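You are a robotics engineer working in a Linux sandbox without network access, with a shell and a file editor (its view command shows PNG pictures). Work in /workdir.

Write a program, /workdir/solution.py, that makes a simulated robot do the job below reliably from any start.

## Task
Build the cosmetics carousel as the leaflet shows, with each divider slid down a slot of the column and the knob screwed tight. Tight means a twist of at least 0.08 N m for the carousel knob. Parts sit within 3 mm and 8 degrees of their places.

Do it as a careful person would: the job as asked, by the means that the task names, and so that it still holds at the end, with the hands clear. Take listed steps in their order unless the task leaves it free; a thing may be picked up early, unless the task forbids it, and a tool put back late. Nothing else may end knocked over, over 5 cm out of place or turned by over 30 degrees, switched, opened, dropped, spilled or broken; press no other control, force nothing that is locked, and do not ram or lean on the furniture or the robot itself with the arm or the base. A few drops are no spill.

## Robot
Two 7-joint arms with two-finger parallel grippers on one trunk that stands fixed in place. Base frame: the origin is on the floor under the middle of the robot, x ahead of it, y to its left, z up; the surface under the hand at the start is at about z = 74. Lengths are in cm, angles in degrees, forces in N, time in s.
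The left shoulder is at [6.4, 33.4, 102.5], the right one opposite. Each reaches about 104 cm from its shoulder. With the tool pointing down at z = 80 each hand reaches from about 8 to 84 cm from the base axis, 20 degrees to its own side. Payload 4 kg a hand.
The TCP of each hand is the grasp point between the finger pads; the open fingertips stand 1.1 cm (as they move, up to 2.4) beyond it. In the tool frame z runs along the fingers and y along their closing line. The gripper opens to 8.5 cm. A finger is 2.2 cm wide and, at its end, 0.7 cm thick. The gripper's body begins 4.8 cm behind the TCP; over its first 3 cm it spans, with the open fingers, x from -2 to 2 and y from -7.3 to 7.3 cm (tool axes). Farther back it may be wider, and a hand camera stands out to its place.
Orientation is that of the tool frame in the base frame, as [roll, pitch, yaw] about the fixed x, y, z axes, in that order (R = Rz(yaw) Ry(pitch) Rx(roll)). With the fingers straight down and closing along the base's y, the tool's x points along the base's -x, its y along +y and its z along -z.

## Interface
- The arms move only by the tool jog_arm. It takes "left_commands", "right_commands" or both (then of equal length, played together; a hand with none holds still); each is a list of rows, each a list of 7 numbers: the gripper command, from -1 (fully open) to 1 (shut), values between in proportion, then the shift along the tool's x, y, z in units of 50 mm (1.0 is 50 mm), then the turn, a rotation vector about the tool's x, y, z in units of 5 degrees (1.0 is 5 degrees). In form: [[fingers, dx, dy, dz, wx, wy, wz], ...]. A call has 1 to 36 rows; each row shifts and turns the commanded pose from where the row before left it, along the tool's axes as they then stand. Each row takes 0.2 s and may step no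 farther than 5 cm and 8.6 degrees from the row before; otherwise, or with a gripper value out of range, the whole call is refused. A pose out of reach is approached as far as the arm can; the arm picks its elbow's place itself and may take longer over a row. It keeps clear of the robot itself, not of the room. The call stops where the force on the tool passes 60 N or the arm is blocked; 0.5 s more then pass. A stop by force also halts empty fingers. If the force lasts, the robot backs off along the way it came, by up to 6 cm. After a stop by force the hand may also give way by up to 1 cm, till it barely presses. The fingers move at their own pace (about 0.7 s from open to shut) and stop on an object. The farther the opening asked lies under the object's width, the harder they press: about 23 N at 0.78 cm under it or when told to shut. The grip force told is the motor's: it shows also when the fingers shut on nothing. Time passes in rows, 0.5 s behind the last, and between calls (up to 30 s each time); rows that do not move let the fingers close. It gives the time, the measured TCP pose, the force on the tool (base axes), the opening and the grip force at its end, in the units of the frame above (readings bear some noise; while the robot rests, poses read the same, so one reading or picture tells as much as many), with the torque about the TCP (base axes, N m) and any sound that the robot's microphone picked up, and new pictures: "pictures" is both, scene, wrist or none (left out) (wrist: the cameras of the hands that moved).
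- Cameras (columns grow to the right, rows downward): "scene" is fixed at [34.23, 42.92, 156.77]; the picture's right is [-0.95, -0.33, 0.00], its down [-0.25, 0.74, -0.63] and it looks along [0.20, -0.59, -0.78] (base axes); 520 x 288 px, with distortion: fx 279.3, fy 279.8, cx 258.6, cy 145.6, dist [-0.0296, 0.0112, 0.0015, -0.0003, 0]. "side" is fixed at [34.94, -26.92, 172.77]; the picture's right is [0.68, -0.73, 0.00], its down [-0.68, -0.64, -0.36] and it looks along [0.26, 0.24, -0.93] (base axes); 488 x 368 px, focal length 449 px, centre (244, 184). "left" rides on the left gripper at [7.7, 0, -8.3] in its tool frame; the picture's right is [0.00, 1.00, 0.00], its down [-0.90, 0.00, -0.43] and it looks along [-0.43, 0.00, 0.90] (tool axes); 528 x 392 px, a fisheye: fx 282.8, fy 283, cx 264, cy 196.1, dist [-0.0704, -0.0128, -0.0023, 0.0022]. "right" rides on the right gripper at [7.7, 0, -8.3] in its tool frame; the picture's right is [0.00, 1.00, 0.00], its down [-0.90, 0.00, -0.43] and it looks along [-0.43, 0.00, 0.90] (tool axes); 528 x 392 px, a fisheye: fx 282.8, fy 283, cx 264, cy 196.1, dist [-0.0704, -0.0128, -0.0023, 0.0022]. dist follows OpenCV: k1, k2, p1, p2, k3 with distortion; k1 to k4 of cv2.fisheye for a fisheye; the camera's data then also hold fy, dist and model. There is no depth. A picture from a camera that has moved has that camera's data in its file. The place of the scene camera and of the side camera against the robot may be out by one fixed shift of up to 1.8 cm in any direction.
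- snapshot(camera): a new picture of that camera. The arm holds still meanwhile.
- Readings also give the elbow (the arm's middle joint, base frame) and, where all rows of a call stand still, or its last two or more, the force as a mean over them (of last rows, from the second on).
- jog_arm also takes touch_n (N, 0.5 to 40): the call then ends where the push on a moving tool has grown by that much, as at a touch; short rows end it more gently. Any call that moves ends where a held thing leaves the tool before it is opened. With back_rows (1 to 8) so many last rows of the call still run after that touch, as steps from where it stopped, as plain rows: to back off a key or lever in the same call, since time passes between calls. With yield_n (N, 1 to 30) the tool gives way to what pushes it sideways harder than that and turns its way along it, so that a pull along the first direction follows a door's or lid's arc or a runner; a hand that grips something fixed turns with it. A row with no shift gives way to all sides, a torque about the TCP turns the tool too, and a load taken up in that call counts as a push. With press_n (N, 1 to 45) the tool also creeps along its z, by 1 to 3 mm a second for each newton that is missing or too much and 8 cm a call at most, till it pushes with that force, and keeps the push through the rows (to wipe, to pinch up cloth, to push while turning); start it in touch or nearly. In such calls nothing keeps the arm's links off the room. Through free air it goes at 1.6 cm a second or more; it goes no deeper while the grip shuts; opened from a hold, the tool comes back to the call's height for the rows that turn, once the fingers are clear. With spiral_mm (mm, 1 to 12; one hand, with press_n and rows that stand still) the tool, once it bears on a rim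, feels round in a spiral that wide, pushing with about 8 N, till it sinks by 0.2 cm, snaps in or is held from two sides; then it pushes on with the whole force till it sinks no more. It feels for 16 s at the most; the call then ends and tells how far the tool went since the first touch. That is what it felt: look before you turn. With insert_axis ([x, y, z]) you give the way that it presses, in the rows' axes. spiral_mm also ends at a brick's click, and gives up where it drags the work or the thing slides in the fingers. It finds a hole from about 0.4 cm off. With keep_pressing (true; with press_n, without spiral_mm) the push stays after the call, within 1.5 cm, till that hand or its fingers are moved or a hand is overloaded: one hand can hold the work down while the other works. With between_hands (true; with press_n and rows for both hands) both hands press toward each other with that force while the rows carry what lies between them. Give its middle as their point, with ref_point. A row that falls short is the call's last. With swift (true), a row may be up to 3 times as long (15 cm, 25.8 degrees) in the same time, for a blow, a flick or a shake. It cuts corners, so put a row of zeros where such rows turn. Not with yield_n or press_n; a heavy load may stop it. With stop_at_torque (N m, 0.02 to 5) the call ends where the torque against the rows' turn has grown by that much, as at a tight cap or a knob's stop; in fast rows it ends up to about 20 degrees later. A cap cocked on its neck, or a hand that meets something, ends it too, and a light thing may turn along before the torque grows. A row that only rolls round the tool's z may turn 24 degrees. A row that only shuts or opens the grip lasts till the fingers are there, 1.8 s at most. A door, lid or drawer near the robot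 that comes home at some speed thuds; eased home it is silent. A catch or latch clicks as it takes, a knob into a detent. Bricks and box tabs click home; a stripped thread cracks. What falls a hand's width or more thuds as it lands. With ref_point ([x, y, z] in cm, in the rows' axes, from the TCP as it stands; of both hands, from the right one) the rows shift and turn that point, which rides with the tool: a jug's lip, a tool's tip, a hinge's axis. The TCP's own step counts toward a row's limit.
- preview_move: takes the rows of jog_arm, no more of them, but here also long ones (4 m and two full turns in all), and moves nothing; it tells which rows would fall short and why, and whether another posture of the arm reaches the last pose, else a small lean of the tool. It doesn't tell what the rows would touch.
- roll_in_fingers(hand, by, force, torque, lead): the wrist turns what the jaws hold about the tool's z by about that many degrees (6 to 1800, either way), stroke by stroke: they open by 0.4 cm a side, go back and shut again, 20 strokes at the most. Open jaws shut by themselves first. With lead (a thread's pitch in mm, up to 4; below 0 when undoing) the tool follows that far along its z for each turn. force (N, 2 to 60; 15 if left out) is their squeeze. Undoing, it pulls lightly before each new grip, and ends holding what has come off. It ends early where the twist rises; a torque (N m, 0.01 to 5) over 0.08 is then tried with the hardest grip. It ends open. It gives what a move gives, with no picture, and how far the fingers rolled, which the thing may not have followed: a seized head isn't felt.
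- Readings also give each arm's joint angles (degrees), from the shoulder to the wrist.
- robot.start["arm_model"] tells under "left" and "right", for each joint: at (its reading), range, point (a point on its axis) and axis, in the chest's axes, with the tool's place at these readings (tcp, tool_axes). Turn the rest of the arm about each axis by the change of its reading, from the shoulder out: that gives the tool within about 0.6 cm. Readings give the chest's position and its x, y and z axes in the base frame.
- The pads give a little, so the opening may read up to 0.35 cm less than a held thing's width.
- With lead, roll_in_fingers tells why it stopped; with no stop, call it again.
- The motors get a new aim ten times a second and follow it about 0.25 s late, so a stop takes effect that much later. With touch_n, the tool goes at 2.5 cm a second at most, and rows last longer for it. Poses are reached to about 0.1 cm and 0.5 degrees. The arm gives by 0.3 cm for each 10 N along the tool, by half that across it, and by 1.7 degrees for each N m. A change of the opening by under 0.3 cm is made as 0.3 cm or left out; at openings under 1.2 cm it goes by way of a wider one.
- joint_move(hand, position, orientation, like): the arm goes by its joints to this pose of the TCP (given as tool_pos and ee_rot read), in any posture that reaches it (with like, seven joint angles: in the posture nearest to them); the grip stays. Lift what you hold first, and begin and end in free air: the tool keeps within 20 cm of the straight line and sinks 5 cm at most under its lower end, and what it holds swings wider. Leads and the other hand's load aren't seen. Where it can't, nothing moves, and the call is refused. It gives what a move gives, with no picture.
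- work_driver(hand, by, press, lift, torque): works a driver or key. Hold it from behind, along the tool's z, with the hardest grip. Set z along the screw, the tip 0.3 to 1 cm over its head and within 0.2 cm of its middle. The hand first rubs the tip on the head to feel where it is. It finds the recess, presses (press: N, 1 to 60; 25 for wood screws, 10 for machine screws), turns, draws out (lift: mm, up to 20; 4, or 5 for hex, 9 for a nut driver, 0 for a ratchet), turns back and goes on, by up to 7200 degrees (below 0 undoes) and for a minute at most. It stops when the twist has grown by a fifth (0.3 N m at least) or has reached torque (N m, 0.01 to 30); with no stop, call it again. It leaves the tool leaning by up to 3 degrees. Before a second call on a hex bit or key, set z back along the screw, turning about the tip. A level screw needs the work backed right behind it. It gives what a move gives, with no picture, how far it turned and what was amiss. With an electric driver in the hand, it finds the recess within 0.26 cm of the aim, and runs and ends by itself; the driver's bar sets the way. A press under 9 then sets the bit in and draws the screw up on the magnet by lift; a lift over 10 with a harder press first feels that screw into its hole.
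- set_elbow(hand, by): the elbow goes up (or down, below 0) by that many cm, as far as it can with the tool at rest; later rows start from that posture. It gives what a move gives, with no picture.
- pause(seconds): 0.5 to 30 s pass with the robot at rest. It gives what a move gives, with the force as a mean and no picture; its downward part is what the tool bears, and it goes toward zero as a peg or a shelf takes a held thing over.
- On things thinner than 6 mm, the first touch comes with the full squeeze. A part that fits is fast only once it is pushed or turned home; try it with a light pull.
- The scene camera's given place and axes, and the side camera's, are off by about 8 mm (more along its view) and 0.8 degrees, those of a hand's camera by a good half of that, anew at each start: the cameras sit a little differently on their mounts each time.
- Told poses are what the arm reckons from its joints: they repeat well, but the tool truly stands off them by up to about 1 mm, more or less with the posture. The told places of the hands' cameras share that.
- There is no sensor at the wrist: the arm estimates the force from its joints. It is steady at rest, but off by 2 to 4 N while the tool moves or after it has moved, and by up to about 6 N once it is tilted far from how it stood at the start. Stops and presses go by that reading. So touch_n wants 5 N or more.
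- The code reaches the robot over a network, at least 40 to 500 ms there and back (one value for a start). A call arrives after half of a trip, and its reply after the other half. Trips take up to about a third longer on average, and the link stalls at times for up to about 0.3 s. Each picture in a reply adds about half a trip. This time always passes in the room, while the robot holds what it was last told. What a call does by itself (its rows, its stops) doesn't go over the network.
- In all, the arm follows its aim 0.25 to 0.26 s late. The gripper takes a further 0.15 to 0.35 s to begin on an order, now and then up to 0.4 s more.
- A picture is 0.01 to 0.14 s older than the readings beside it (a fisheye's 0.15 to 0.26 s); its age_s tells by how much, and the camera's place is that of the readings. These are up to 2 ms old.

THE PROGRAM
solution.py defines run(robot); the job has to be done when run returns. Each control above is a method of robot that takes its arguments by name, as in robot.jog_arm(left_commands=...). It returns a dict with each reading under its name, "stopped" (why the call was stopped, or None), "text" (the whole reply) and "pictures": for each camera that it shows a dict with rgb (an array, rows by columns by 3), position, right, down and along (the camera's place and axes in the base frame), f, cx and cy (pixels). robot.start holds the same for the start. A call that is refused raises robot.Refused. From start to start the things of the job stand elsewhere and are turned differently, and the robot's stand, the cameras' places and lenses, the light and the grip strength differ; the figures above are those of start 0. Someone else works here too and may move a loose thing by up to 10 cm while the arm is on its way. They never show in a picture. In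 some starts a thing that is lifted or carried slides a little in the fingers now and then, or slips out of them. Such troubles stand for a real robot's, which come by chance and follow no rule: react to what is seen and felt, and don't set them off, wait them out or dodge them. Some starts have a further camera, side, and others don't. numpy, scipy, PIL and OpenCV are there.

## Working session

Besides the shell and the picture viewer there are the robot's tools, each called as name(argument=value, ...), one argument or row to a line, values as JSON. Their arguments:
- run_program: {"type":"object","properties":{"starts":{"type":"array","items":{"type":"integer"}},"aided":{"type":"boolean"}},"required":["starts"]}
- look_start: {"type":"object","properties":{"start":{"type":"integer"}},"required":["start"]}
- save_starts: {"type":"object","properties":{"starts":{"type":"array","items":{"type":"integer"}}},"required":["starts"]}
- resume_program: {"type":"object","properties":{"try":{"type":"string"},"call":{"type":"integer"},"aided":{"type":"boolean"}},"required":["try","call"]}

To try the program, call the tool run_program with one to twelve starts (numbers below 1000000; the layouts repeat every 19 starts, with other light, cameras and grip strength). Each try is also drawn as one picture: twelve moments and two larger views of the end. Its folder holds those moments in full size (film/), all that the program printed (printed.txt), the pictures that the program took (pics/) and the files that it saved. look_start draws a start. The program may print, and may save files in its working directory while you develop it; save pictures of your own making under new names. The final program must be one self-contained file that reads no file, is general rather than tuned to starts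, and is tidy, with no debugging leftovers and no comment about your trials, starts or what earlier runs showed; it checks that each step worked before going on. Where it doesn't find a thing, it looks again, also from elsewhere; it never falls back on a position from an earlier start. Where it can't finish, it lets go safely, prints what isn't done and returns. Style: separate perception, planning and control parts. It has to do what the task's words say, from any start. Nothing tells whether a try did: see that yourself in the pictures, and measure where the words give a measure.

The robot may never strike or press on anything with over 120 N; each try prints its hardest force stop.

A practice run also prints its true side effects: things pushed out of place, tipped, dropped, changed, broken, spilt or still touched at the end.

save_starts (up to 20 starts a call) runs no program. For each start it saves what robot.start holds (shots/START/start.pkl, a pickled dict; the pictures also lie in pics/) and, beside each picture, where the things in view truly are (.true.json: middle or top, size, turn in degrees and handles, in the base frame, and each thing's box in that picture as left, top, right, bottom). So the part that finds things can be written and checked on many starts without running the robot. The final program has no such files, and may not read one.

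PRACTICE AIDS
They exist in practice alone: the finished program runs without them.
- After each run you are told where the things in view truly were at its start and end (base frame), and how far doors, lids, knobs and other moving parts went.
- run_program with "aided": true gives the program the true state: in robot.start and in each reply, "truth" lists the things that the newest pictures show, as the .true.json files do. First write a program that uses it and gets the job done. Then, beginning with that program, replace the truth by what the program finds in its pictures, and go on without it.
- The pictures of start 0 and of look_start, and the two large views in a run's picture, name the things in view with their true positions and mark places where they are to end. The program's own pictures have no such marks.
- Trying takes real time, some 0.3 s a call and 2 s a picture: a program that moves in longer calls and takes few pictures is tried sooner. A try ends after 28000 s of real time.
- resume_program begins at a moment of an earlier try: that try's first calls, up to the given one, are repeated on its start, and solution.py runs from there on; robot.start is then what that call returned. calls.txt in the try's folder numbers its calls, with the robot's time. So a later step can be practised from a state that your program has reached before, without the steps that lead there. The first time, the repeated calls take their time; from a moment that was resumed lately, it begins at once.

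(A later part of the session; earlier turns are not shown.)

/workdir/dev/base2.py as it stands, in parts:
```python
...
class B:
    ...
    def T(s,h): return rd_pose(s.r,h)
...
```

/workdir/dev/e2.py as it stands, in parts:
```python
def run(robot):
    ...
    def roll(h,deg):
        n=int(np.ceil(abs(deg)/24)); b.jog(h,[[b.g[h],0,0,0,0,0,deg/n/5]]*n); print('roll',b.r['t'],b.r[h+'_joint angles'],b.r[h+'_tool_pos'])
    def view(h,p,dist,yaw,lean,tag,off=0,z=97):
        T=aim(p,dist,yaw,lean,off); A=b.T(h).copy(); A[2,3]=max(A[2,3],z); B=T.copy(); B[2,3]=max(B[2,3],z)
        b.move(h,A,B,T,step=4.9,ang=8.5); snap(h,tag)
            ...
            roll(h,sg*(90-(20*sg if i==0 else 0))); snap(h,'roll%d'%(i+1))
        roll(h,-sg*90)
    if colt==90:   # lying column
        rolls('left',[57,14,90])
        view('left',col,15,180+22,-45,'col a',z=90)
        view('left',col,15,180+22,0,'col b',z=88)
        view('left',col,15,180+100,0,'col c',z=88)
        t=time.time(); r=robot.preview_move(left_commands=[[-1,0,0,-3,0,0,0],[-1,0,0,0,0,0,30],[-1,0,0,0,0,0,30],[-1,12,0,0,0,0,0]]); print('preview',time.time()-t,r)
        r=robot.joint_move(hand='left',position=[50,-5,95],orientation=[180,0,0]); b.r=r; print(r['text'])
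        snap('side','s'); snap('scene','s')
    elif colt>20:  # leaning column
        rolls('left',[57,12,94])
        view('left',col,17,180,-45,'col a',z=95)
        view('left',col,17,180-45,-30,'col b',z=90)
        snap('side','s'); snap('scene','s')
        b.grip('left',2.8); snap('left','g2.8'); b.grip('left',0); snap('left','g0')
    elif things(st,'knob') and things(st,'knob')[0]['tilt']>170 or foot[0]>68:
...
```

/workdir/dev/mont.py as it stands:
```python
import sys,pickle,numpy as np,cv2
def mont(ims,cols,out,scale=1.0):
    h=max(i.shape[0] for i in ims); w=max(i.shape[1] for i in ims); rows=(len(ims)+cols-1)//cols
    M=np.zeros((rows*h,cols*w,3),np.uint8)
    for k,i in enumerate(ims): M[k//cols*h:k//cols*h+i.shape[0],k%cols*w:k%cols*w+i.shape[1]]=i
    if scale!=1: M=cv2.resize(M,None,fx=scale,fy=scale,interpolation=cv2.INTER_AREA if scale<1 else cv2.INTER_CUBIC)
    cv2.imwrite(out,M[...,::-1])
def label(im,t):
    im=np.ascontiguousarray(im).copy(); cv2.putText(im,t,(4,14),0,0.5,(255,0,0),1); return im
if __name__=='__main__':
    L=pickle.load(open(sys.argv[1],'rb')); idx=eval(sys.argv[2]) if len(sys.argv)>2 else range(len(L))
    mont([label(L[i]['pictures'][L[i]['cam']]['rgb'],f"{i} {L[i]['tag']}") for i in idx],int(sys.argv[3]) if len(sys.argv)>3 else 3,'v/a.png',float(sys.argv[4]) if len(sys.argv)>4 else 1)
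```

View /workdir/v/a.png

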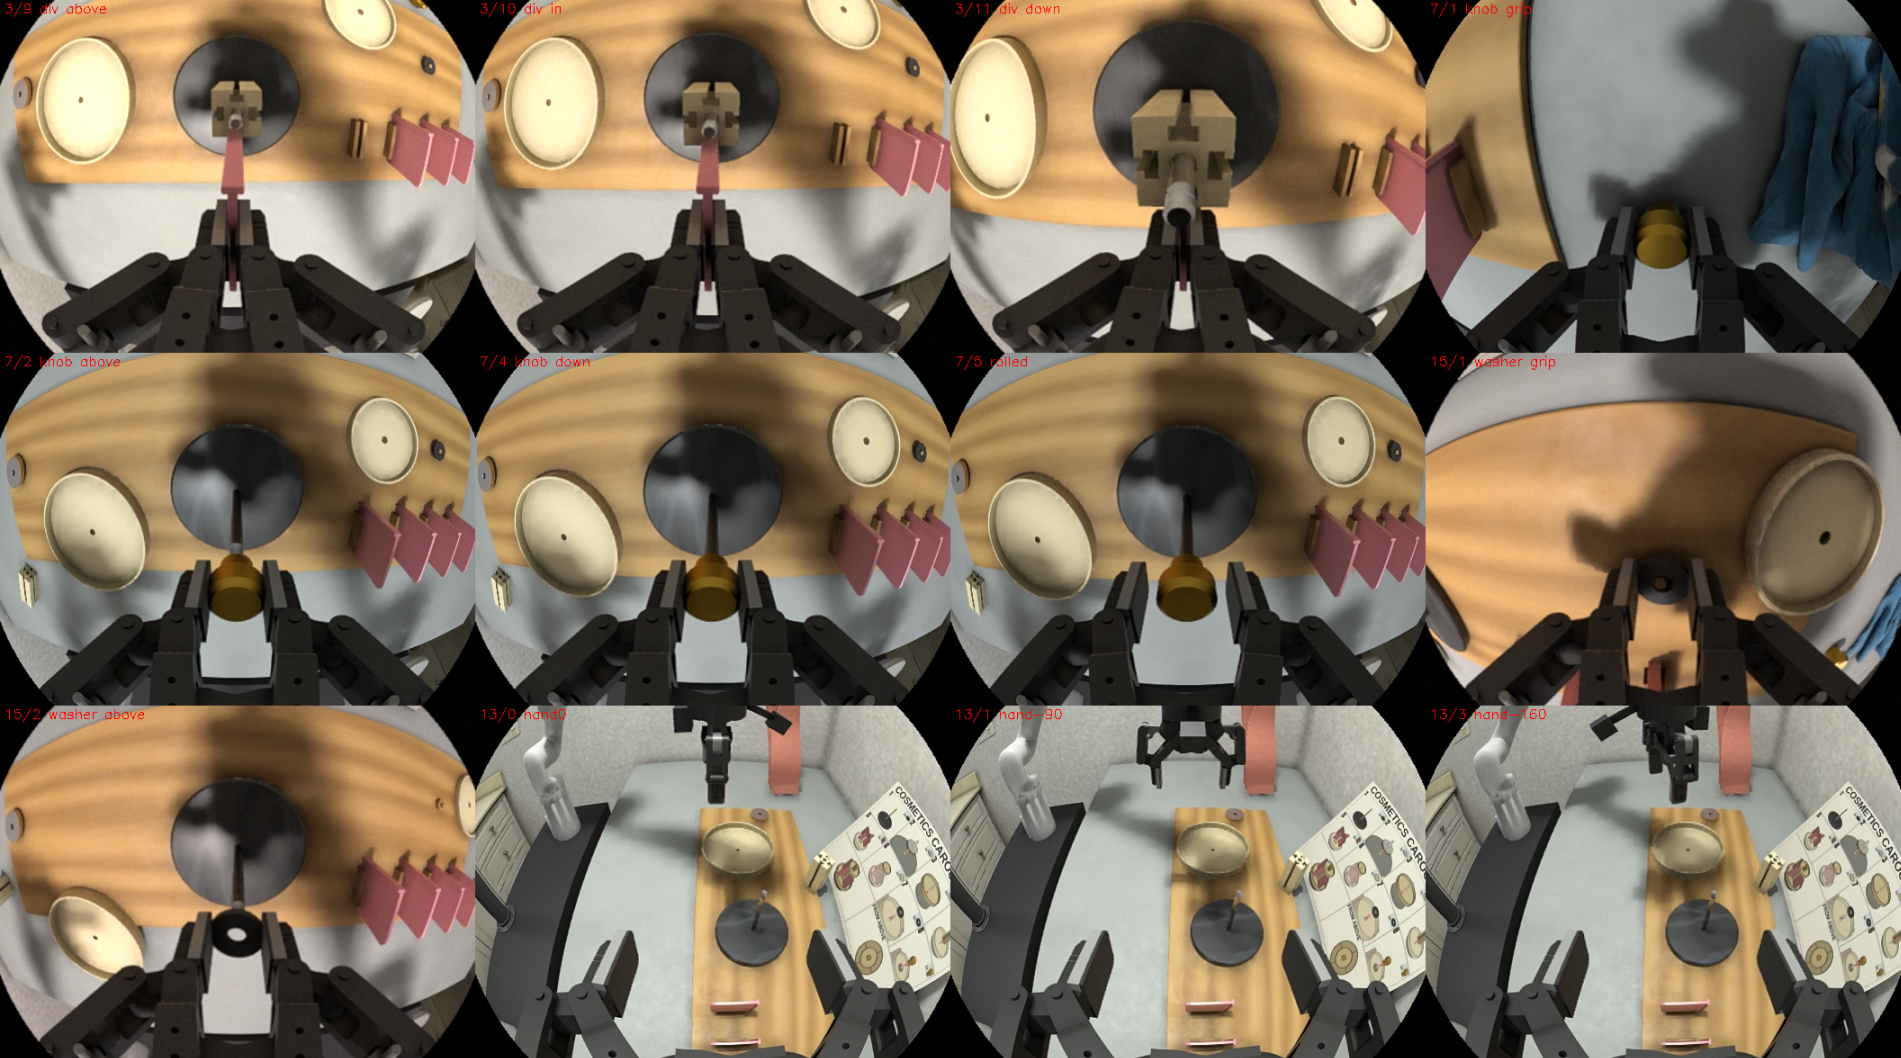

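```bash
cd /workdir; mkdir -p src; cat > src/00_head.py <<'E'
"""Builds the cosmetics carousel: foot, bearing, large dish, column, four dividers, small dish,
washer and knob, in the leaflet's order.

Lengths are in cm, angles in degrees, poses are 4 x 4 matrices in the base frame. The file has
these parts: geometry, models, perception, planning, control, and the job itself.
"""
import itertools

import cv2
import numpy as np
from scipy import ndimage
from scipy.spatial.transform import Rotation

# ==================================================================================================
# Geometry
# ==================================================================================================

UP = np.array([0.0, 0.0, 1.0])
TOOL_DOWN = np.diag([1.0, -1.0, -1.0])


def pose(position=(0, 0, 0), rotation=None):
    matrix = np.eye(4)
    matrix[:3, 3] = position
    if rotation is not None:
        matrix[:3, :3] = rotation
    return matrix


def inverse(matrix):
    return pose(-matrix[:3, :3].T @ matrix[:3, 3], matrix[:3, :3].T)


def apply(matrix, points):
    """Moves points by a pose; a stack of poses gives a stack of point sets."""
    if matrix.ndim == 2:
        return points @ matrix[:3, :3].T + matrix[:3, 3]
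    return points @ matrix[:, :3, :3].transpose(0, 2, 1) + matrix[:, None, :3, 3]


def shifted(matrix, shift):
    result = matrix.copy()
    result[..., :3, 3] += shift
    return result


def raised(matrix, height):
    return shifted(matrix, height * UP)


def at_height(matrix, z):
    return raised(matrix, z - matrix[2, 3])


def turn(vector):
    """The rotation matrix of a rotation vector in degrees."""
    return cv2.Rodrigues(np.radians(np.asarray(vector, float)))[0]


def turn_vector(rotation):
    return Rotation.from_matrix(rotation).as_rotvec(degrees=True)


def spin(angle):
    return turn(angle * UP)


def unit(vector):
    return vector / np.maximum(np.linalg.norm(vector, axis=-1, keepdims=True), 1e-9)


def wrap(angle, period=360.0):
    return (angle + period / 2) % period - period / 2


def bearing_of(vector):
    """The compass direction of a vector's level part."""
    return np.degrees(np.arctan2(vector[..., 1], vector[..., 0]))


def heading(angle):
    return spin(angle)[:, 0]


def angle_between(a, b):
    return float(np.degrees(np.arccos(np.clip(unit(a) @ unit(b), -1, 1))))


def turn_onto(a, b):
    """The shortest rotation that takes direction a to direction b."""
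    axis = np.cross(a, b)
    if np.linalg.norm(axis) < 1e-9:
        axis = np.cross(a, [0.6, 0.8, 0.0]) + np.cross(a, UP)
    return turn(unit(axis) * angle_between(a, b))


def facing(azimuth, lean=0.0, roll=0.0):
    """Tool orientation: fingers down, the camera's side toward the azimuth. A lean above zero
    swings the fingers that way and so lifts the camera."""
    return spin(azimuth) @ turn([0, -lean, 0]) @ turn([roll, 0, 0]) @ TOOL_DOWN


def facing_angles(rotation):
    return Rotation.from_matrix(rotation @ TOOL_DOWN).as_euler("ZYX", degrees=True) * [1, -1, 1]


def level_gap(a, b):
    """The level distance between two poses."""
    return float(np.linalg.norm(a[:2, 3] - b[:2, 3]))


def grid(*axes):
    return np.stack(np.meshgrid(*axes, indexing="ij"), -1).reshape(-1, len(axes))


def spread(half, step):
    count = int(round(half / step))
    return np.arange(-count, count + 1) * step


def along_line(a, b, spacing):
    """Points spread between a and b, clear of both ends."""
    a, b = np.asarray(a, float), np.asarray(b, float)
    count = max(1, int(round(np.linalg.norm(b - a) / spacing)))
    return a + (b - a) * ((np.arange(count) + 0.5) / count)[:, None]


E
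cat > src/10_shapes.py <<'E'
# ==================================================================================================
# Models of the parts and of the hand
# ==================================================================================================


class Shape:
    """A solid that is made from flat outlines (the first is its rim, the others are holes)."""

    def __init__(self, outlines, colour, spacing, cell):
        self.outlines = [np.array(outline, float) for outline in outlines]
        self.colour, self.spacing, self.cell = colour, spacing, cell
        self.low = self.outlines[0].min(0) - 2.0
        size = np.ceil((self.outlines[0].max(0) + 2.0 - self.low) / cell).astype(int) + 1
        mask = np.zeros(size[::-1], np.uint8)
        for index, outline in enumerate(self.outlines):
            corners = np.round((outline - self.low) / cell * 16).astype(np.int32)
            cv2.fillPoly(mask, [corners], int(index == 0), shift=4)
        outside, inside = (cv2.distanceTransform(m, cv2.DIST_L2, 5) for m in (1 - mask, mask))
        self.field = (outside - np.maximum(inside - 1, 0)) * cell

    def flat_distance(self, a, b):
        a, b = (a - self.low[0]) / self.cell, (b - self.low[1]) / self.cell
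        rows, columns = self.field.shape
        i, j = np.clip(a, 0, columns - 1), np.clip(b, 0, rows - 1)
        beyond = np.hypot(a - i, b - j) * self.cell
        return self.field[(j + 0.5).astype(np.intp), (i + 0.5).astype(np.intp)] + beyond

    def sides(self):
        for outline in self.outlines:
            yield from zip(outline, np.roll(outline, -1, 0))


class Turned(Shape):
    """An outline of (radius, z), listed counter-clockwise, that is turned about z."""

    round = True

    def __init__(self, outline, colour, spacing, rings=None):
        super().__init__([[(r if r > 0 else -1, z) for r, z in outline]], colour, spacing, 0.025)
        self.outlines = [np.array(outline, float)]
        self.half = np.abs(self.outlines[0]).max(0)[[0, 0, 1]]
        self.radius = float(np.linalg.norm(self.outlines[0], axis=1).max())
        circles = [self.circle(r, z, spacing) for r, z in rings or outline if r > 0]
        self.points = np.vstack(circles)
        self.tangents = unit(np.cross(UP, self.points))
        self.skin = np.vstack([self.circle(r, z, 1.5 * spacing) for a, b in self.sides()
                               for r, z in along_line(a, b, 1.5 * spacing) if r > 0])

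    @staticmethod
    def circle(radius, z, spacing):
        angles = np.linspace(0, 2 * np.pi, max(16, int(2 * np.pi * radius / spacing)), False)
        return np.c_[radius * np.cos(angles), radius * np.sin(angles), np.full(len(angles), z)]

    def distance(self, points):
        return self.flat_distance(np.hypot(points[..., 0], points[..., 1]), points[..., 2])

    def edges(self, eye):
        """Points and directions of the rims, and of the outline as it is seen from the eye."""
        points, tangents = [self.points], [self.tangents]
        for (r0, z0), (r1, z1) in self.sides():
            if z1 - z0 < 0.15 or max(r0, r1) == 0:
                continue
            cosine = (r0 + (r1 - r0) / (z1 - z0) * (eye[2] - z0)) / (np.hypot(*eye[:2]) + 1e-9)
            for sign in (-1, 1) if abs(cosine) < 1 else ():
                angle = np.arctan2(eye[1], eye[0]) + sign * np.arccos(cosine)
                ends = [np.array([r * np.cos(angle), r * np.sin(angle), z])
                        for r, z in ((r0, z0), (r1, z1))]
                points.append(along_line(*ends, min(self.spacing, 0.25)))
                tangents.append(np.tile(unit(ends[1] - ends[0]), (len(points[-1]), 1)))
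        return np.vstack(points), np.vstack(tangents)


class Drawn(Shape):
    """Outlines in x and y that are drawn out along z."""

    round = False

    def __init__(self, outlines, height, colour, spacing, cell=0.025):
        super().__init__(outlines, colour, spacing, cell)
        self.half = np.r_[np.abs(self.outlines[0]).max(0), height / 2]
        self.radius = float(np.linalg.norm(self.half))
        top, lines = height / 2, []
        for a, b in self.sides():
            lines += [((*a, z), (*b, z), spacing / 2) for z in (-top, top)]
        lines += [((*a, -top), (*a, top), spacing) for a in self.outlines[0]]
        runs = [along_line(*line) for line in lines]
        self.points = np.vstack(runs)
        self.tangents = np.vstack([np.tile(unit(np.subtract(b, a)), (len(run), 1))
                                   for (a, b, _), run in zip(lines, runs)])
        cells = grid(*(along_line([-h], [h], 1.5 * spacing)[:, 0] for h in self.half))
        ends = cells[(cells[:, 2] == cells[0, 2]) & (self.distance(cells) < 0), :2]
        walls = np.vstack([along_line(a, b, 1.5 * spacing) for a, b in self.sides()])
        self.skin = np.array([(*p, z) for p in walls for z in np.unique(cells[:, 2])]
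                             + [(*p, z) for p in ends for z in (-top, top)])

    def distance(self, points):
        flat = self.flat_distance(points[..., 0], points[..., 1])
        return np.maximum(flat, np.abs(points[..., 2]) - self.half[2])

    def edges(self, eye):
        return self.points, self.tangents


E
cat > src/20_view.py <<'E'
# ==================================================================================================
# Perception: pictures, and fitting models to their edges
# ==================================================================================================


def lookup(image, pixels):
    """Bilinear samples of an image at pixel places of any shape; zero outside of it."""
    flat = pixels.reshape(-1, 2).astype(np.float32)
    width = 1024 if len(flat) > 1024 else max(len(flat), 1)
    padded = np.zeros((max(1, -(-len(flat) // width)) * width, 2), np.float32)
    padded[:len(flat)] = flat
    values = cv2.remap(image, padded.reshape(-1, width, 2), None, cv2.INTER_LINEAR)
    return values.reshape(len(padded), -1)[:len(flat)].reshape(pixels.shape[:-1] + image.shape[2:])


def told_pose(picture):
    axes = np.column_stack([picture[name] for name in ("right", "down", "along")])
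    left, _, right = np.linalg.svd(axes)
    return pose(picture["position"], left @ right)


class View:
    """A picture with its camera's lens and pose. Of a hand camera it also knows the tool's pose
    and the boxes of the hand that stand in the picture."""

    def __init__(self, picture, camera=None, tool=None, boxes=None):
        self.rgb = np.asarray(picture["rgb"], np.uint8)
        self.camera = told_pose(picture) if camera is None else camera
        self.tool, self.boxes = tool, boxes
        self.focus = np.array([picture["f"], picture.get("fy", picture["f"])], float)
        self.centre = np.array([picture["cx"], picture["cy"]], float) - PIXEL_CENTRE
        self.size = np.array(self.rgb.shape[1::-1])
        self.fisheye = picture.get("model") == "fisheye"
        self.dist = np.r_[np.asarray(picture.get("dist", []), float), np.zeros(5)][:5]
        self.cache = {}

    @property
    def eye(self):
        return self.camera[:3, 3]

    def lens(self, points):
        """Pixel places of points that are given in the camera's frame."""
        x, y, z = points[..., 0], points[..., 1], points[..., 2]
        k = self.dist
        if self.fisheye:
            radius = np.hypot(x, y) + 1e-9
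            angle = np.minimum(np.arctan2(radius, z), 1.4)
            s = angle * angle
            scale = angle * (1 + s * (k[0] + s * (k[1] + s * (k[2] + s * k[3])))) / radius
            x, y = x * scale, y * scale
        else:
            x, y = (np.clip(v / np.maximum(z, 1e-3), -2, 2) for v in (x, y))
            s = x * x + y * y
            scale = 1 + s * (k[0] + s * (k[1] + s * k[4]))
            x, y = (x * scale + 2 * k[2] * x * y + k[3] * (s + 2 * x * x),
                    y * scale + 2 * k[3] * x * y + k[2] * (s + 2 * y * y))
        return np.stack([x, y], -1) * self.focus + self.centre

    def project(self, points):
        return self.lens((points - self.eye) @ self.camera[:3, :3])

    def in_frame(self, pixels, border=4):
        inside = np.all((pixels >= border) & (pixels <= self.size - 1 - border), -1)
        if self.fisheye:
            inside &= np.linalg.norm(pixels - self.centre, axis=-1) < IMAGE_CIRCLE - border
        return inside

    def behind_hand(self, points, margin=0.12):
        """Which of the points are hidden by the hand that carries the camera."""
        if self.boxes is None:
            return np.zeros(len(points), bool)
        to_tool = inverse(self.tool)
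        eye = apply(to_tool, self.eye)
        rays = apply(to_tool, points) - eye
        hidden = np.zeros(len(points), bool)
        for frame, half in self.boxes:
            start = (eye - frame[:3, 3]) @ frame[:3, :3]
            way = rays @ frame[:3, :3] + 1e-9
            a, b = (-half - margin - start) / way, (half + margin - start) / way
            enter, leave = np.minimum(a, b).max(1), np.maximum(a, b).min(1)
            hidden |= (enter < leave) & (enter < 1) & (leave > 0)
        return hidden

    def tones(self):
        """The picture, smoothed a little, on a scale that evens out light and shade."""
        if "tones" not in self.cache:
            smooth = cv2.GaussianBlur(self.rgb.astype(np.float32), (0, 0), 0.7)
            self.cache["tones"] = np.sqrt(smooth + 8) * 16
        return self.cache["tones"]

    def grain(self, blur):
        """Two maps, the cosine and sine of twice the edge direction, weighted by edge strength."""
        if blur not in self.cache:
            if blur:
                self.cache[blur] = cv2.GaussianBlur(self.grain(0), (0, 0), blur) * np.hypot(1, blur * 0.7)
            else:
                gx, gy = (cv2.Scharr(self.tones(), -1, *d, scale=1 / 32) for d in ((1, 0), (0, 1)))
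                xx, yy, xy = ((a * b).sum(2) for a, b in ((gx, gx), (gy, gy), (gx, gy)))
                self.cache[0] = np.dstack([xx - yy, 2 * xy]) / (xx + yy + EDGE_SCALE ** 2)[..., None]
        return self.cache[blur]

    def edge_marks(self, points, tangents):
        """Pixel places and unit normals of edge points."""
        pixels = self.project(points)
        way = unit(self.project(points + 0.02 * tangents) - pixels)
        return pixels, np.stack([-way[..., 1], way[..., 0]], -1)

    def evidence(self, points, tangents, blur=0):
        """From -1 to 1 for each edge point: does the picture have an edge there, running so?"""
        pixels, normals = self.edge_marks(points, tangents)
        grain = lookup(self.grain(blur), pixels)
        x, y = normals[..., 0], normals[..., 1]
        return grain[..., 0] * (x * x - y * y) + grain[..., 1] * 2 * x * y

    def find_edges(self, pixels, normals, reach, rising=False):
        """The three strongest edges across each mark: their offsets along the normal and their
        strengths. With rising, only steps from dark to bright count."""
        steps = np.arange(-reach - 1.5, reach + 1.6, 0.5)
        sideways = np.stack([normals[:, 1], -normals[:, 0]], -1)[:, None]
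        line = pixels[:, None] + steps[:, None] * normals[:, None]
        profile = sum(lookup(self.tones(), line + k * sideways) for k in (-1, 0, 1)) / 3
        slope = profile[:, 2:] - profile[:, :-2]
        strength = np.maximum(slope.sum(2), 0) / 3 ** 0.5 if rising else np.linalg.norm(slope, axis=2)
        strength = ndimage.gaussian_filter1d(strength, 0.8, axis=1, mode="nearest")
        before, middle, after = strength[:, :-2], strength[:, 1:-1], strength[:, 2:]
        peaks = np.where((middle > before) & (middle >= after), middle, 0)
        fine = 0.25 * (before - after) / np.minimum(before - 2 * middle + after, -1e-6)
        best = np.argsort(-peaks, axis=1)[:, :3]
        offsets = np.take_along_axis(steps[2:-2] + np.clip(fine, -0.5, 0.5), best, 1)
        return offsets, np.take_along_axis(peaks, best, 1)


class Thing:
    """A shape at a pose."""

    def __init__(self, name, shape, place):
        self.name, self.shape, self.pose = name, shape, place

    @property
    def position(self):
        return self.pose[:3, 3]

    @property
    def axis(self):
        return self.pose[:3, 2]

    def moved(self, place):
        return Thing(self.name, self.shape, place)

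    def distance(self, points):
        return self.shape.distance((points - self.position) @ self.pose[:3, :3])

    def skin(self):
        return apply(self.pose, self.shape.skin)

    def hides(self, points, eye, depth=0.03):
        """Which of the points lie behind this thing, seen from the eye."""
        rays = unit(eye - points)
        towards = self.position - points
        middle = (towards * rays).sum(1)
        half = np.sqrt(np.maximum(self.shape.radius ** 2 - (towards ** 2).sum(1) + middle ** 2, 0))
        first = np.maximum(middle - half, 0.06)
        last = np.minimum(middle + half, np.linalg.norm(eye - points, axis=1))
        near = np.flatnonzero((half > 0) & (last > first))
        steps = np.linspace(0, 1, int(np.clip(self.shape.radius * 8, 20, 64))) ** 1.5
        lengths = first[near, None] + (last - first)[near, None] * steps
        hidden = np.zeros(len(points), bool)
        probes = points[near, None] + lengths[..., None] * rays[near, None]
        hidden[near] = self.distance(probes).min(1) < -depth
        return hidden

    def in_sight(self, view, points, others):
        """Indices of those of this thing's points that the view shows."""
        seen = np.flatnonzero(view.in_frame(view.project(points)) & ~view.behind_hand(points))
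        for thing in (self, *others):
            seen = seen[~thing.hides(points[seen], view.eye, 0.03 if thing is self else 0.0)]
        return seen

    def visible_edges(self, view, others=()):
        """Edge points and directions, in this thing's frame, that the view shows."""
        points, tangents = self.shape.edges(apply(inverse(self.pose), view.eye))
        seen = self.in_sight(view, apply(self.pose, points), others)
        return points[seen], tangents[seen]


def nudged(place, step):
    """A pose moved by step: a shift, then a rotation vector about the pose's own origin."""
    return pose(place[:3, 3] + step[:3], turn(step[3:]) @ place[:3, :3])


class Marks:
    """Model edge points, and the picture edges that were found across them."""

    def __init__(self, view, place, points, tangents, reach, rising=False):
        self.view, self.points = view, points
        self.pixels, self.normals = view.edge_marks(apply(place, points), tangents @ place[:3, :3].T)
        self.offsets, strengths = view.find_edges(self.pixels, self.normals, reach, rising)
        self.trust = strengths ** 2 / (strengths ** 2 + EDGE_SCALE ** 2)
        self.trust[strengths < 0.3 * EDGE_SCALE] = 0

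    def across(self, place):
        moved = self.view.project(apply(place, self.points)) - self.pixels
        return (moved * self.normals).sum(-1)

    def slopes(self, place):
        """How the marks move across their edges with each part of a nudge."""
        steps = np.stack([nudged(place, step) for step in np.eye(6) * 0.01])
        return ((self.across(steps) - self.across(place)) / 0.01).T

    def misses(self, place, width):
        """For each mark the way to its likeliest edge, in pixels, and a weight from 0 to 1."""
        gaps = self.offsets - self.across(place)[:, None]
        weights = self.trust / (1 + (gaps / width) ** 2) ** 2
        best = weights.argmax(1)[:, None]
        return np.take_along_axis(gaps, best, 1)[:, 0], np.take_along_axis(weights, best, 1)[:, 0]


def settle(marks, place, prior, doubt, widths):
    """Robust Gauss-Newton steps that pull a pose onto its marks. It stays near the prior pose as
    doubt says: the spread of each part of a nudge."""
    slopes = np.vstack([mark.slopes(place) for mark in marks])
    stiffness = 1 / np.square(np.asarray(doubt, float))
    for width in widths:
        gaps, weights = np.hstack([mark.misses(place, width) for mark in marks])
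        drift = np.r_[place[:3, 3] - prior[:3, 3], turn_vector(place[:3, :3] @ prior[:3, :3].T)]
        weighted = slopes.T * weights / PIXEL_NOISE ** 2
        step = np.linalg.solve(weighted @ slopes + np.diag(stiffness), weighted @ gaps - stiffness * drift)
        place = nudged(place, step)
    return place


def fit(thing, views, doubt, others=(), reach=4, prior=None):
    """Refines a thing's pose on the edges of the views. Returns the moved thing and the share of
    its visible edges that the pictures bear out."""
    prior = thing.pose if prior is None else prior
    for span, widths in ((reach, (reach, reach * 0.7, reach * 0.5, 1.5)), (2.5, (1.5, 1.0, 0.8, 0.8))):
        edges = [(view, *thing.visible_edges(view, others)) for view in views]
        marks = [Marks(view, thing.pose, p, t, span) for view, p, t in edges if len(p) >= 8]
        if not marks:
            return thing, 0.0
        thing = thing.moved(settle(marks, thing.pose, prior, doubt, widths))
    return thing, float(np.hstack([mark.misses(thing.pose, 1.5)[1] for mark in marks]).mean())


E
cat > dev/lib.py <<'E'
import sys,pickle,glob,json,time,numpy as np,cv2
sys.path.insert(0,'/workdir/dev')
from mont import mont,label
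np.set_printoptions(precision=3,suppress=True,linewidth=200)
def load(g,files=None):
    for f in sorted(glob.glob('/workdir/src/*.py')):
        if files is None or any(k in f for k in files): exec(compile(open(f).read(),f,'exec'),g)
def crop(im,cx,cy,r,size=480):
    s=size/(2*r); M=np.array([[s,0,size/2-s*cx],[0,s,size/2-s*cy]]); return cv2.warpAffine(im,M,(size,size),flags=cv2.INTER_CUBIC),M
def show(view,pts,size=460,r=None,c=None,gamma=1.0,txt='',pts2=None):
    uv=view.project(pts) if len(pts) else np.zeros((0,2))
    if c is None: c=(uv.min(0)+uv.max(0))/2 if len(uv) else view.size/2
    if r is None: r=(uv.max(0)-uv.min(0)).max()/2*1.15+6 if len(uv) else 260
    im,M=crop((255*(view.rgb/255.)**gamma).astype(np.uint8),c[0],c[1],r,size)
    for P,col in ((uv,(0,255,0)),(view.project(pts2) if pts2 is not None and len(pts2) else [],(0,80,255))):
        for p in P: q=M@np.r_[p,1]; cv2.circle(im,(int(q[0]*16),int(q[1]*16)),16,col,-1,cv2.LINE_AA,4)
    return label(im,txt)
E
cat > dev/cal1.py <<'E'
# joint fit of camera mounts and part dimensions on recorded views with true places
from lib import *
load(globals(),['00_','10_','20_'])
PIXEL_CENTRE=0.0;IMAGE_CIRCLE=272;EDGE_SCALE=6.0;PIXEL_NOISE=1.0
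def rot_rpy(r): return Rotation.from_euler('xyz',r,degrees=True).as_matrix()
def column_outline(neck,lip,cham,floor):
    side=[(1.8,-1.8),(1.8,-neck),(lip,-neck),(lip,-cham),(floor,-cham),(floor,cham),(lip,cham),(lip,neck),(1.8,neck)]
    return [tuple(spin(a)[:2,:2]@p) for a in (0,90,180,270) for p in side]
def dish(r,h,w,f,hole): return Turned([(hole,-h/2),(r,-h/2),(r,h/2),(r-w,h/2),(r-w,f-h/2),(hole,f-h/2)],'cream',0.5)
SH={'foot':Turned([(0,-7),(7,-7),(7,-5.7),(6.7,-5.4),(0.4,-5.4),(0.4,7),(0,7)],'dark',0.5),
 'bearing':Turned([(0.47,-.45),(2.5,-.45),(2.5,.45),(0.47,.45)],'grey',0.25),
 'washer':Turned([(0.47,-.2),(1.3,-.2),(1.3,.2),(0.47,.2)],'dark',0.2),
 'large':dish(8.4,2.2,.3,.4,.47),'small':dish(5.15,1.5,.3,.4,.47),
 'column':Drawn([column_outline(.27,1.45,.55,.85),Turned.circle(.47,0,.2)[:,:2]],9,'cream',0.4),
 'divider':Drawn([[(-3.4,-.2),(3.05,-.2),(3.05,-.45),(3.4,-.45),(3.4,.45),(3.05,.45),(3.05,.2),(-3.4,.2)]],8.9,'pink',0.4),
 'knob':Turned([(0.4,-1.5),(.8,-1.5),(.8,0),(1.4,0),(1.4,1.2),(1.1,1.5),(0,1.5),(0,0),(0.4,0)],'gold',0.15)}
def truth_things(tr):
    out=[]
    for t in tr:
        for k in SH:
            if k in t['name'] and t.get('tilt',0)==0:
                c=np.array(t['centre'],float); z=t['foot_top_z']; c[2]=z[0]+SH[k].half[2]
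                out.append(Thing(k,SH[k],pose(c,spin(t['yaw']+(180 if k=='divider' else 0)))))
    return out
def crude(w): return [(pose([0,s*(w/2+1.2),0]),np.array([1.2,1.3,2.6])) for s in(-1,1)]+[(pose([0,0,-5.5]),np.array([2.2,7.5,3.0]))]
def views_of(path,h):
    V=[]
    for r in pickle.load(open(path,'rb')):
        if r['cam']!=h: continue
        p=r['pictures'][h]; told=told_pose(p); tool=told@inverse(MOUNT[h]); w=r['state'][h+'_grip_width'] if 'state' in r else 8.5
        v=View(p,told,tool,crude(w)); v.told=told; v.truth=r['truth']; v.tag=r['tag']; v.w=w; V.append(v)
    return V
a=np.radians(25.5); RM=np.array([[0,1,0],[-np.cos(a),0,-np.sin(a)],[-np.sin(a),0,np.cos(a)]]).T
MOUNT={'left':pose([7.68,0,-8.32],RM),'right':pose([7.69,0,-8.27],RM)}
def calibrate(V,names=('foot','large','small','bearing','washer','column')):
    d=np.zeros(6); dv=np.zeros((len(V),6))
    cam=lambda v,d,e: nudged(v.tool,e)@nudged(inverse(v.tool)@v.told,d)
    for reach,width in((12,8),(8,5),(5,3),(3,1.5),(2.5,1),(2,0.8)):
        M=[]
        for i,v in enumerate(V):
            v.camera=cam(v,d,dv[i]); T=truth_things(v.truth)
            for t in T:
                if t.name in names and np.linalg.norm(t.position-v.eye)<38:
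                    p,tt=t.visible_edges(v,[o for o in T if o is not t])
                    if len(p)>10: M.append((i,t,Marks(v,t.pose,p,tt,reach)))
        for it in range(3):
            n=6+6*len(V); H=np.diag(np.r_[[1/.5**2]*3,[1/.6**2]*3,np.tile([1/.04**2]*3+[1/.08**2]*3,len(V))]); g=-H@np.r_[d,dv.ravel()]
            for i,t,m in M:
                v=V[i]; v.camera=cam(v,d,dv[i]); r,w=m.misses(t.pose,width); a0=m.across(t.pose); J=[]
                for k in range(12):
                    e=np.zeros(12); e[k]=.01; v.camera=cam(v,d+e[:6],dv[i]+e[6:]); J.append((m.across(t.pose)-a0)/.01)
                v.camera=cam(v,d,dv[i]); J=np.array(J); ix=np.r_[0:6,6+6*i:12+6*i]; w=w/4
                H[np.ix_(ix,ix)]+=(J*w)@J.T; g[ix]+=(J*w)@r
            s=np.linalg.solve(H,g); d+=s[:6]; dv+=s[6:].reshape(-1,6)
    for i,v in enumerate(V): v.camera=cam(v,d,dv[i])
    return d,dv,np.sqrt(np.diag(np.linalg.inv(H))[:6]),np.mean(np.hstack([m.misses(t.pose,1.)[1] for i,t,m in M]))
SETS=[('002_start1','left'),('002_start1','right'),('003_start0','left'),('003_start10','left'),('003_start13','right'),('003_start14','right'),('004_start3','left'),('005_start3','right'),('005_start7','right'),('005_start15','right'),('004_start4','left')]
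if __name__=='__main__':
  for PIXEL_CENTRE in (0.0,0.5):
    out={}
    for run,h in SETS:
        V=[v for v in views_of(f'runs/{run}/log.pkl',h) if v.w>8 or 'pre' in v.tag or 'left' in v.tag]; V=V[:8]
        d,dv,sd,q=calibrate(V); print(run,h,len(V),d,'sd',sd.round(2),'pose err',dv.std(0).round(2),round(q,3)); out[run,h]=(d,[v.camera for v in V])
    pickle.dump(out,open(f'dev/cal_{PIXEL_CENTRE}.pkl','wb'))
E
time python3 dev/cal1.py
```

```text
002_start1 left 7 [-0.558 -0.33   0.242 -0.182  0.197 -0.163] sd [0.03 0.03 0.02 0.06 0.08 0.06] pose err [0.05 0.05 0.02 0.03 0.03 0.02] 0.369
002_start1 right 7 [ 0.075  0.539  0.133 -0.038 -0.284 -0.508] sd [0.07 0.06 0.05 0.14 0.19 0.09] pose err [0.02 0.01 0.01 0.01 0.01 0.02] 0.496
003_start0 left 7 [-0.144  0.032 -0.196 -0.178  0.13   0.102] sd [0.05 0.05 0.03 0.1  0.12 0.06] pose err [0.02 0.04 0.02 0.04 0.03 0.04] 0.507
003_start10 left 6 [ 0.47  -0.338  0.165 -0.084 -0.432  0.082] sd [0.06 0.06 0.03 0.1  0.12 0.06] pose err [0.01 0.01 0.01 0.02 0.01 0.01] 0.492
003_start13 right 7 [-0.026 -0.341 -0.009  0.229  0.306  0.596] sd [0.05 0.06 0.04 0.12 0.12 0.07] pose err [0.03 0.02 0.01 0.02 0.03 0.02] 0.5
003_start14 right 7 [ 0.205  0.306 -0.197 -0.296 -0.42  -0.243] sd [0.05 0.04 0.03 0.07 0.12 0.05] pose err [0.03 0.02 0.01 0.02 0.03 0.03] 0.542
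004_start3 left 6 [-0.501 -0.231  0.645 -0.566  0.386 -0.183] sd [0.04 0.03 0.03 0.07 0.11 0.06] pose err [0.03 0.05 0.02 0.05 0.06 0.02] 0.404
005_start3 right 4 [-0.293  0.211 -0.315 -0.135 -0.061 -0.49 ] sd [0.04 0.04 0.03 0.08 0.09 0.06] pose err [0.06 0.05 0.02 0.07 0.08 0.01] 0.48
005_start7 right 2 [-0.073  0.068 -0.257  0.232 -0.055  0.041] sd [0.17 0.08 0.07 0.15 0.34 0.11] pose err [0. 0. 0. 0. 0. 0.] 0.576
005_start15 right 4 [-0.077  0.069 -0.235 -0.112  0.148 -0.054] sd [0.06 0.05 0.04 0.1  0.16 0.11] pose err [0.02 0.02 0.   0.01 0.01 0.  ] 0.491
004_start4 left 2 [-0.804  0.142  0.55   0.289  0.19  -0.131] sd [0.06 0.04 0.04 0.09 0.14 0.08] pose err [0.01 0.01 0.   0.01 0.   0.  ] 0.583
002_start1 left 7 [-0.548 -0.314  0.243 -0.074  0.269 -0.042] sd [0.03 0.03 0.02 0.06 0.08 0.06] pose err [0.05 0.05 0.02 0.02 0.03 0.02] 0.367
002_start1 right 7 [ 0.086  0.556  0.14   0.108 -0.215 -0.473] sd [0.07 0.06 0.05 0.14 0.19 0.09] pose err [0.02 0.01 0.01 0.01 0.01 0.02] 0.493
003_start0 left 7 [-0.126  0.035 -0.192 -0.071  0.202  0.148] sd [0.05 0.05 0.03 0.1  0.12 0.06] pose err [0.02 0.04 0.02 0.04 0.03 0.04] 0.504
003_start10 left 6 [ 0.48  -0.331  0.174  0.03  -0.34   0.132] sd [0.05 0.06 0.03 0.1  0.12 0.06] pose err [0.01 0.01 0.01 0.02 0.01 0.02] 0.494
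003_start13 right 7 [-0.018 -0.338 -0.01   0.335  0.401  0.649] sd [0.05 0.06 0.04 0.12 0.12 0.07] pose err [0.03 0.02 0.01 0.02 0.03 0.03] 0.504
003_start14 right 7 [ 0.208  0.312 -0.196 -0.179 -0.311 -0.19 ] sd [0.05 0.04 0.03 0.07 0.12 0.05] pose err [0.03 0.02 0.01 0.02 0.03 0.03] 0.54
004_start3 left 6 [-0.494 -0.234  0.632 -0.487  0.485 -0.133] sd [0.04 0.03 0.03 0.07 0.11 0.06] pose err [0.03 0.05 0.02 0.05 0.06 0.02] 0.402
005_start3 right 4 [-0.284  0.216 -0.311 -0.022  0.026 -0.433] sd [0.04 0.04 0.03 0.08 0.09 0.06] pose err [0.06 0.05 0.02 0.07 0.08 0.01] 0.477
005_start7 right 2 [-0.038  0.063 -0.246  0.318 -0.012  0.084] sd [0.17 0.08 0.07 0.15 0.34 0.11] pose err [0. 0. 0. 0. 0. 0.] 0.578
005_start15 right 4 [-0.067  0.072 -0.232 -0.016  0.228  0.014] sd [0.06 0.05 0.04 0.1  0.16 0.11] pose err [0.02 0.02 0.   0.01 0.01 0.  ] 0.491
004_start4 left 2 [-0.808  0.146  0.548  0.401  0.311 -0.097] sd [0.06 0.04 0.04 0.09 0.14 0.08] pose err [0.01 0.01 0.   0.01 0.   0.  ] 0.58
real	0m12.889s
user	0m11.577s
sys	0m0.291s
```

```bash
cd /workdir; cat > dev/ov1.py <<'E'
from cal1 import *
import cal1
C=pickle.load(open('dev/cal_0.0.pkl','rb'))
def get(run,h,i):
    V=views_of(f'runs/{run}/log.pkl',h); v=V[i]; v.camera=v.tool@nudged(inverse(v.tool)@v.told,C[run,h][0]); return v
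def one(run,h,i,name,k=0,r=None,at=None,g=0.8):
    v=get(run,h,i); T=truth_things(v.truth); t=sorted([t for t in T if t.name==name],key=lambda t:np.linalg.norm(t.position-v.eye))[k]
    t2,q=fit(t,[v],[.2,.2,.03,.1,.1,1],reach=4); print(name,t2.position-t.position,q)
    return show(v,apply(t2.pose,t2.visible_edges(v)[0]),620,r=r,c=None if at is None else v.project(apply(t2.pose,np.array(at,float))),gamma=g,txt=name)
if __name__=='__main__':
  mont([one('002_start1','left',3,'column',r=75,at=[0,0,4.5]),one('004_start3','left',4,'foot',g=.55),one('002_start1','right',1,'knob'),one('002_start1','right',2,'divider',r=35,at=[3,0,4.45]),
  one('003_start0','left',2,'large'),one('002_start1','right',6,'divider',k=1)],3,'v/a.png')
E
python3 dev/ov1.py
```

```text
column [-0.019  0.055  0.029] 0.5296966308437134
foot [ 0.026 -0.095 -0.025] 0.4351590568706959
knob [ 0.153  0.086 -0.025] 0.5663535829565796
divider [ 0.072 -0.016 -0.   ] 0.6247094639297205
large [0.024 0.066 0.036] 0.767639821331257
divider [0.101 0.068 0.007] 0.6122327867816003
```

View /workdir/v/a.png

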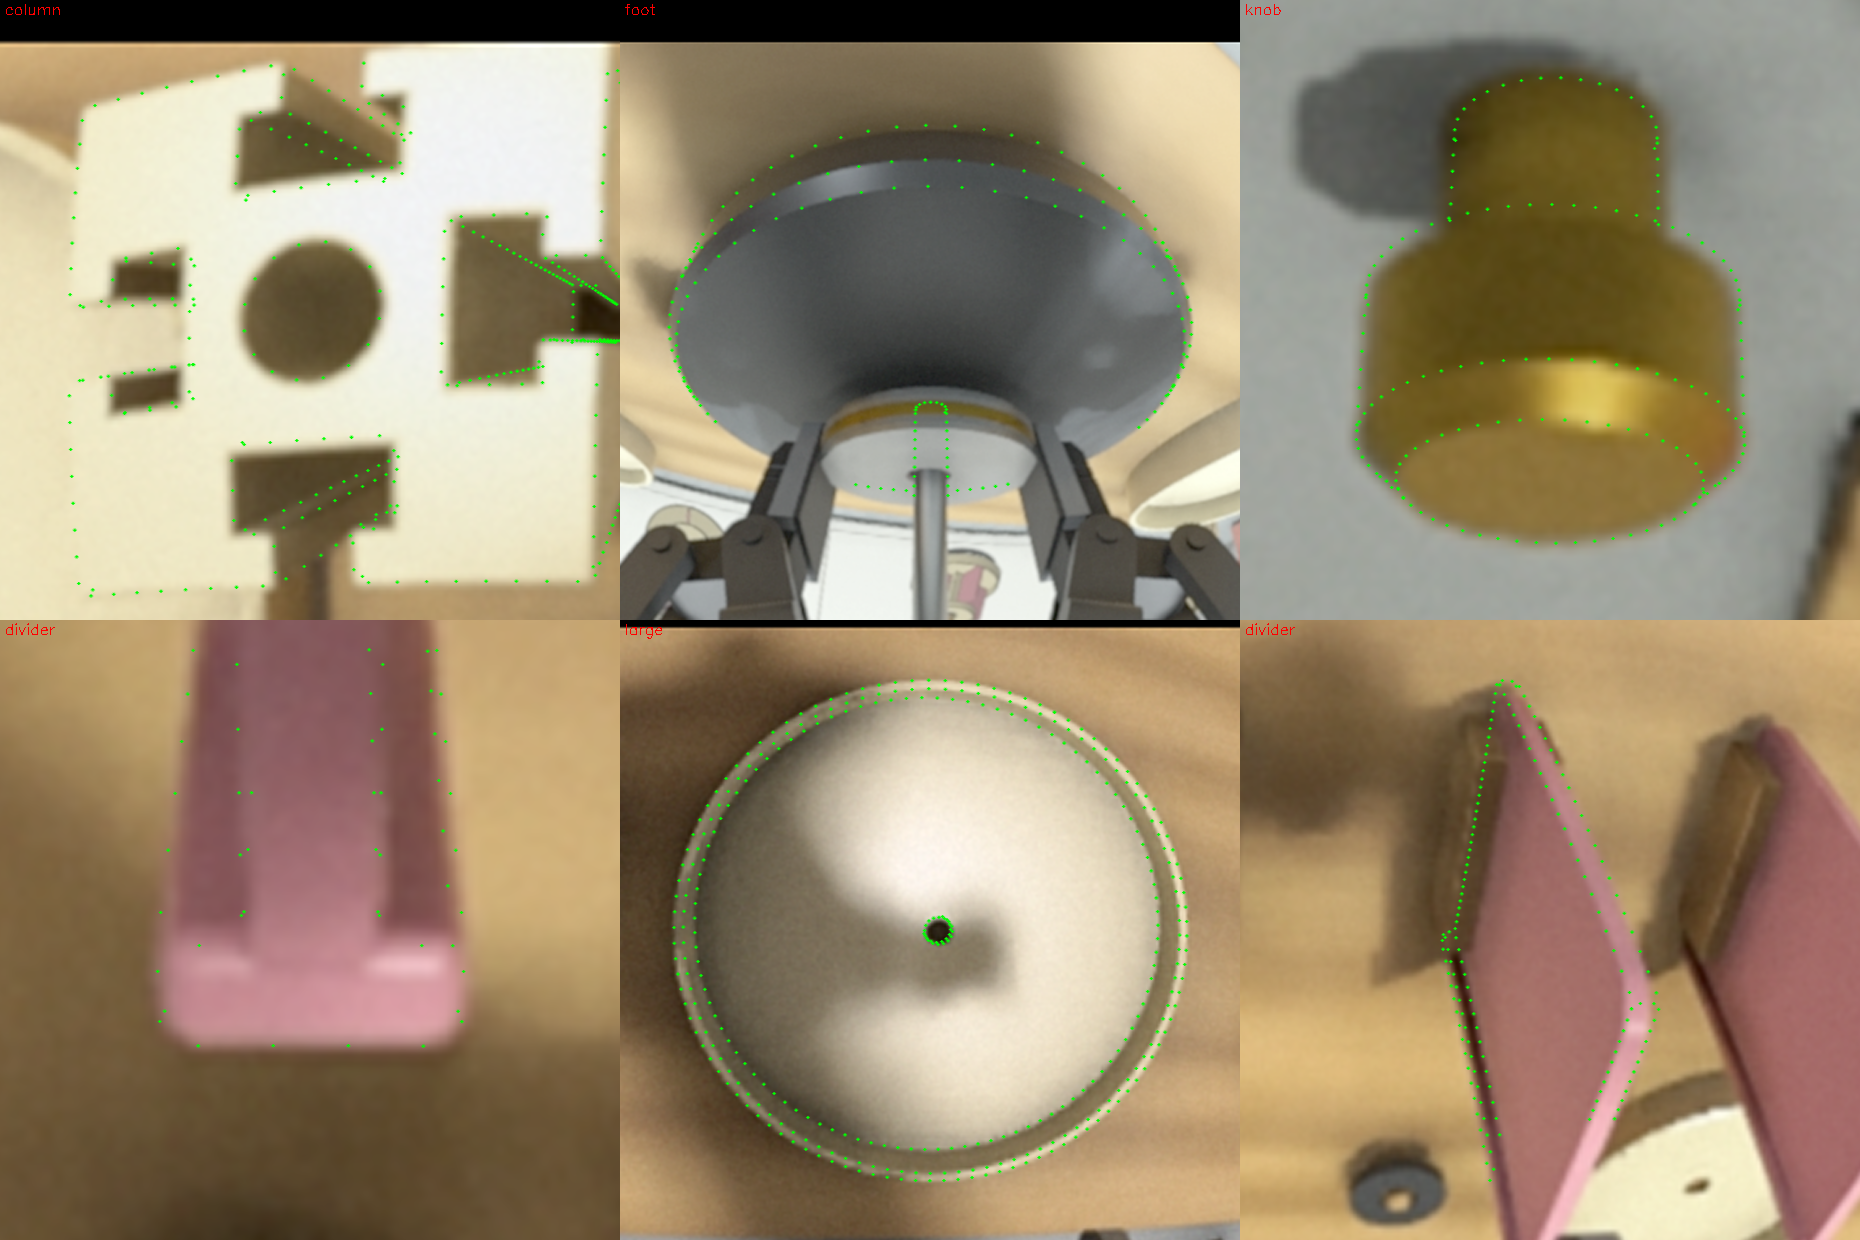

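```bash
cd /workdir; cat > dev/ov2.py <<'E'
from ov1 import *
def plane(v,o,ex,ey,r,size=600,g=.7,step=0.5):
    u=(np.arange(size)-size/2)*2*r/size; P=o+u[None,:,None]*ex-u[:,None,None]*ey
    im=lookup((255*(v.rgb/255.)**g).astype(np.uint8),v.project(P))
    for k in spread(r,step):
        q=int(round(size/2+k*size/2/r)); c=(0,255,0) if abs(k)<1e-6 else (255,0,0) if abs(k/step%2)<1e-6 else (0,0,255)
        if 0<=q<size: im[q,::8]=c; im[::8,q]=c
    return im
v=get('003_start13','right',4); c=np.array([76.7,-11.2,75.3]); ax=np.array([np.sin(np.radians(73)),0,np.cos(np.radians(73))]); ax=spin(-9)@ax
a=plane(v,c,-np.cross(ax,UP)*-1/np.linalg.norm(np.cross(ax,UP)),ax,2.2)
v=get('002_start1','left',6); e=unit((v.eye-[64,5,0])*[1,1,0]); b=plane(v,np.array([64,5,88.]),np.cross(UP,e),UP,2)
v=get('002_start1','right',6); c_=plane(v,np.array([59.6,-16.2,79.35]),np.array([1.,0,0]),UP,5.5,step=1)
ims=[a,b,c_]
d=C['003_start13','right'][0]
V=views_of('runs/005_start13/log.pkl','right'); L=pickle.load(open('runs/005_start13/log.pkl','rb'))
for i,ax in((0,0),(1,1),(2,1)):
    v=V[i]; v.camera=v.tool@nudged(inverse(v.tool)@v.told,d); s=L[i]['state']; T=pose(s['left_tool_pos'],rot_rpy(s['left_ee_rot']))
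    ims.append(plane(v,T[:3,3]-5*T[:3,2],T[:3,ax],-T[:3,2],10,step=1,g=.5))
mont(ims,3,'v/a.png')
E
python3 dev/ov2.py
```

```text
(no output)
```

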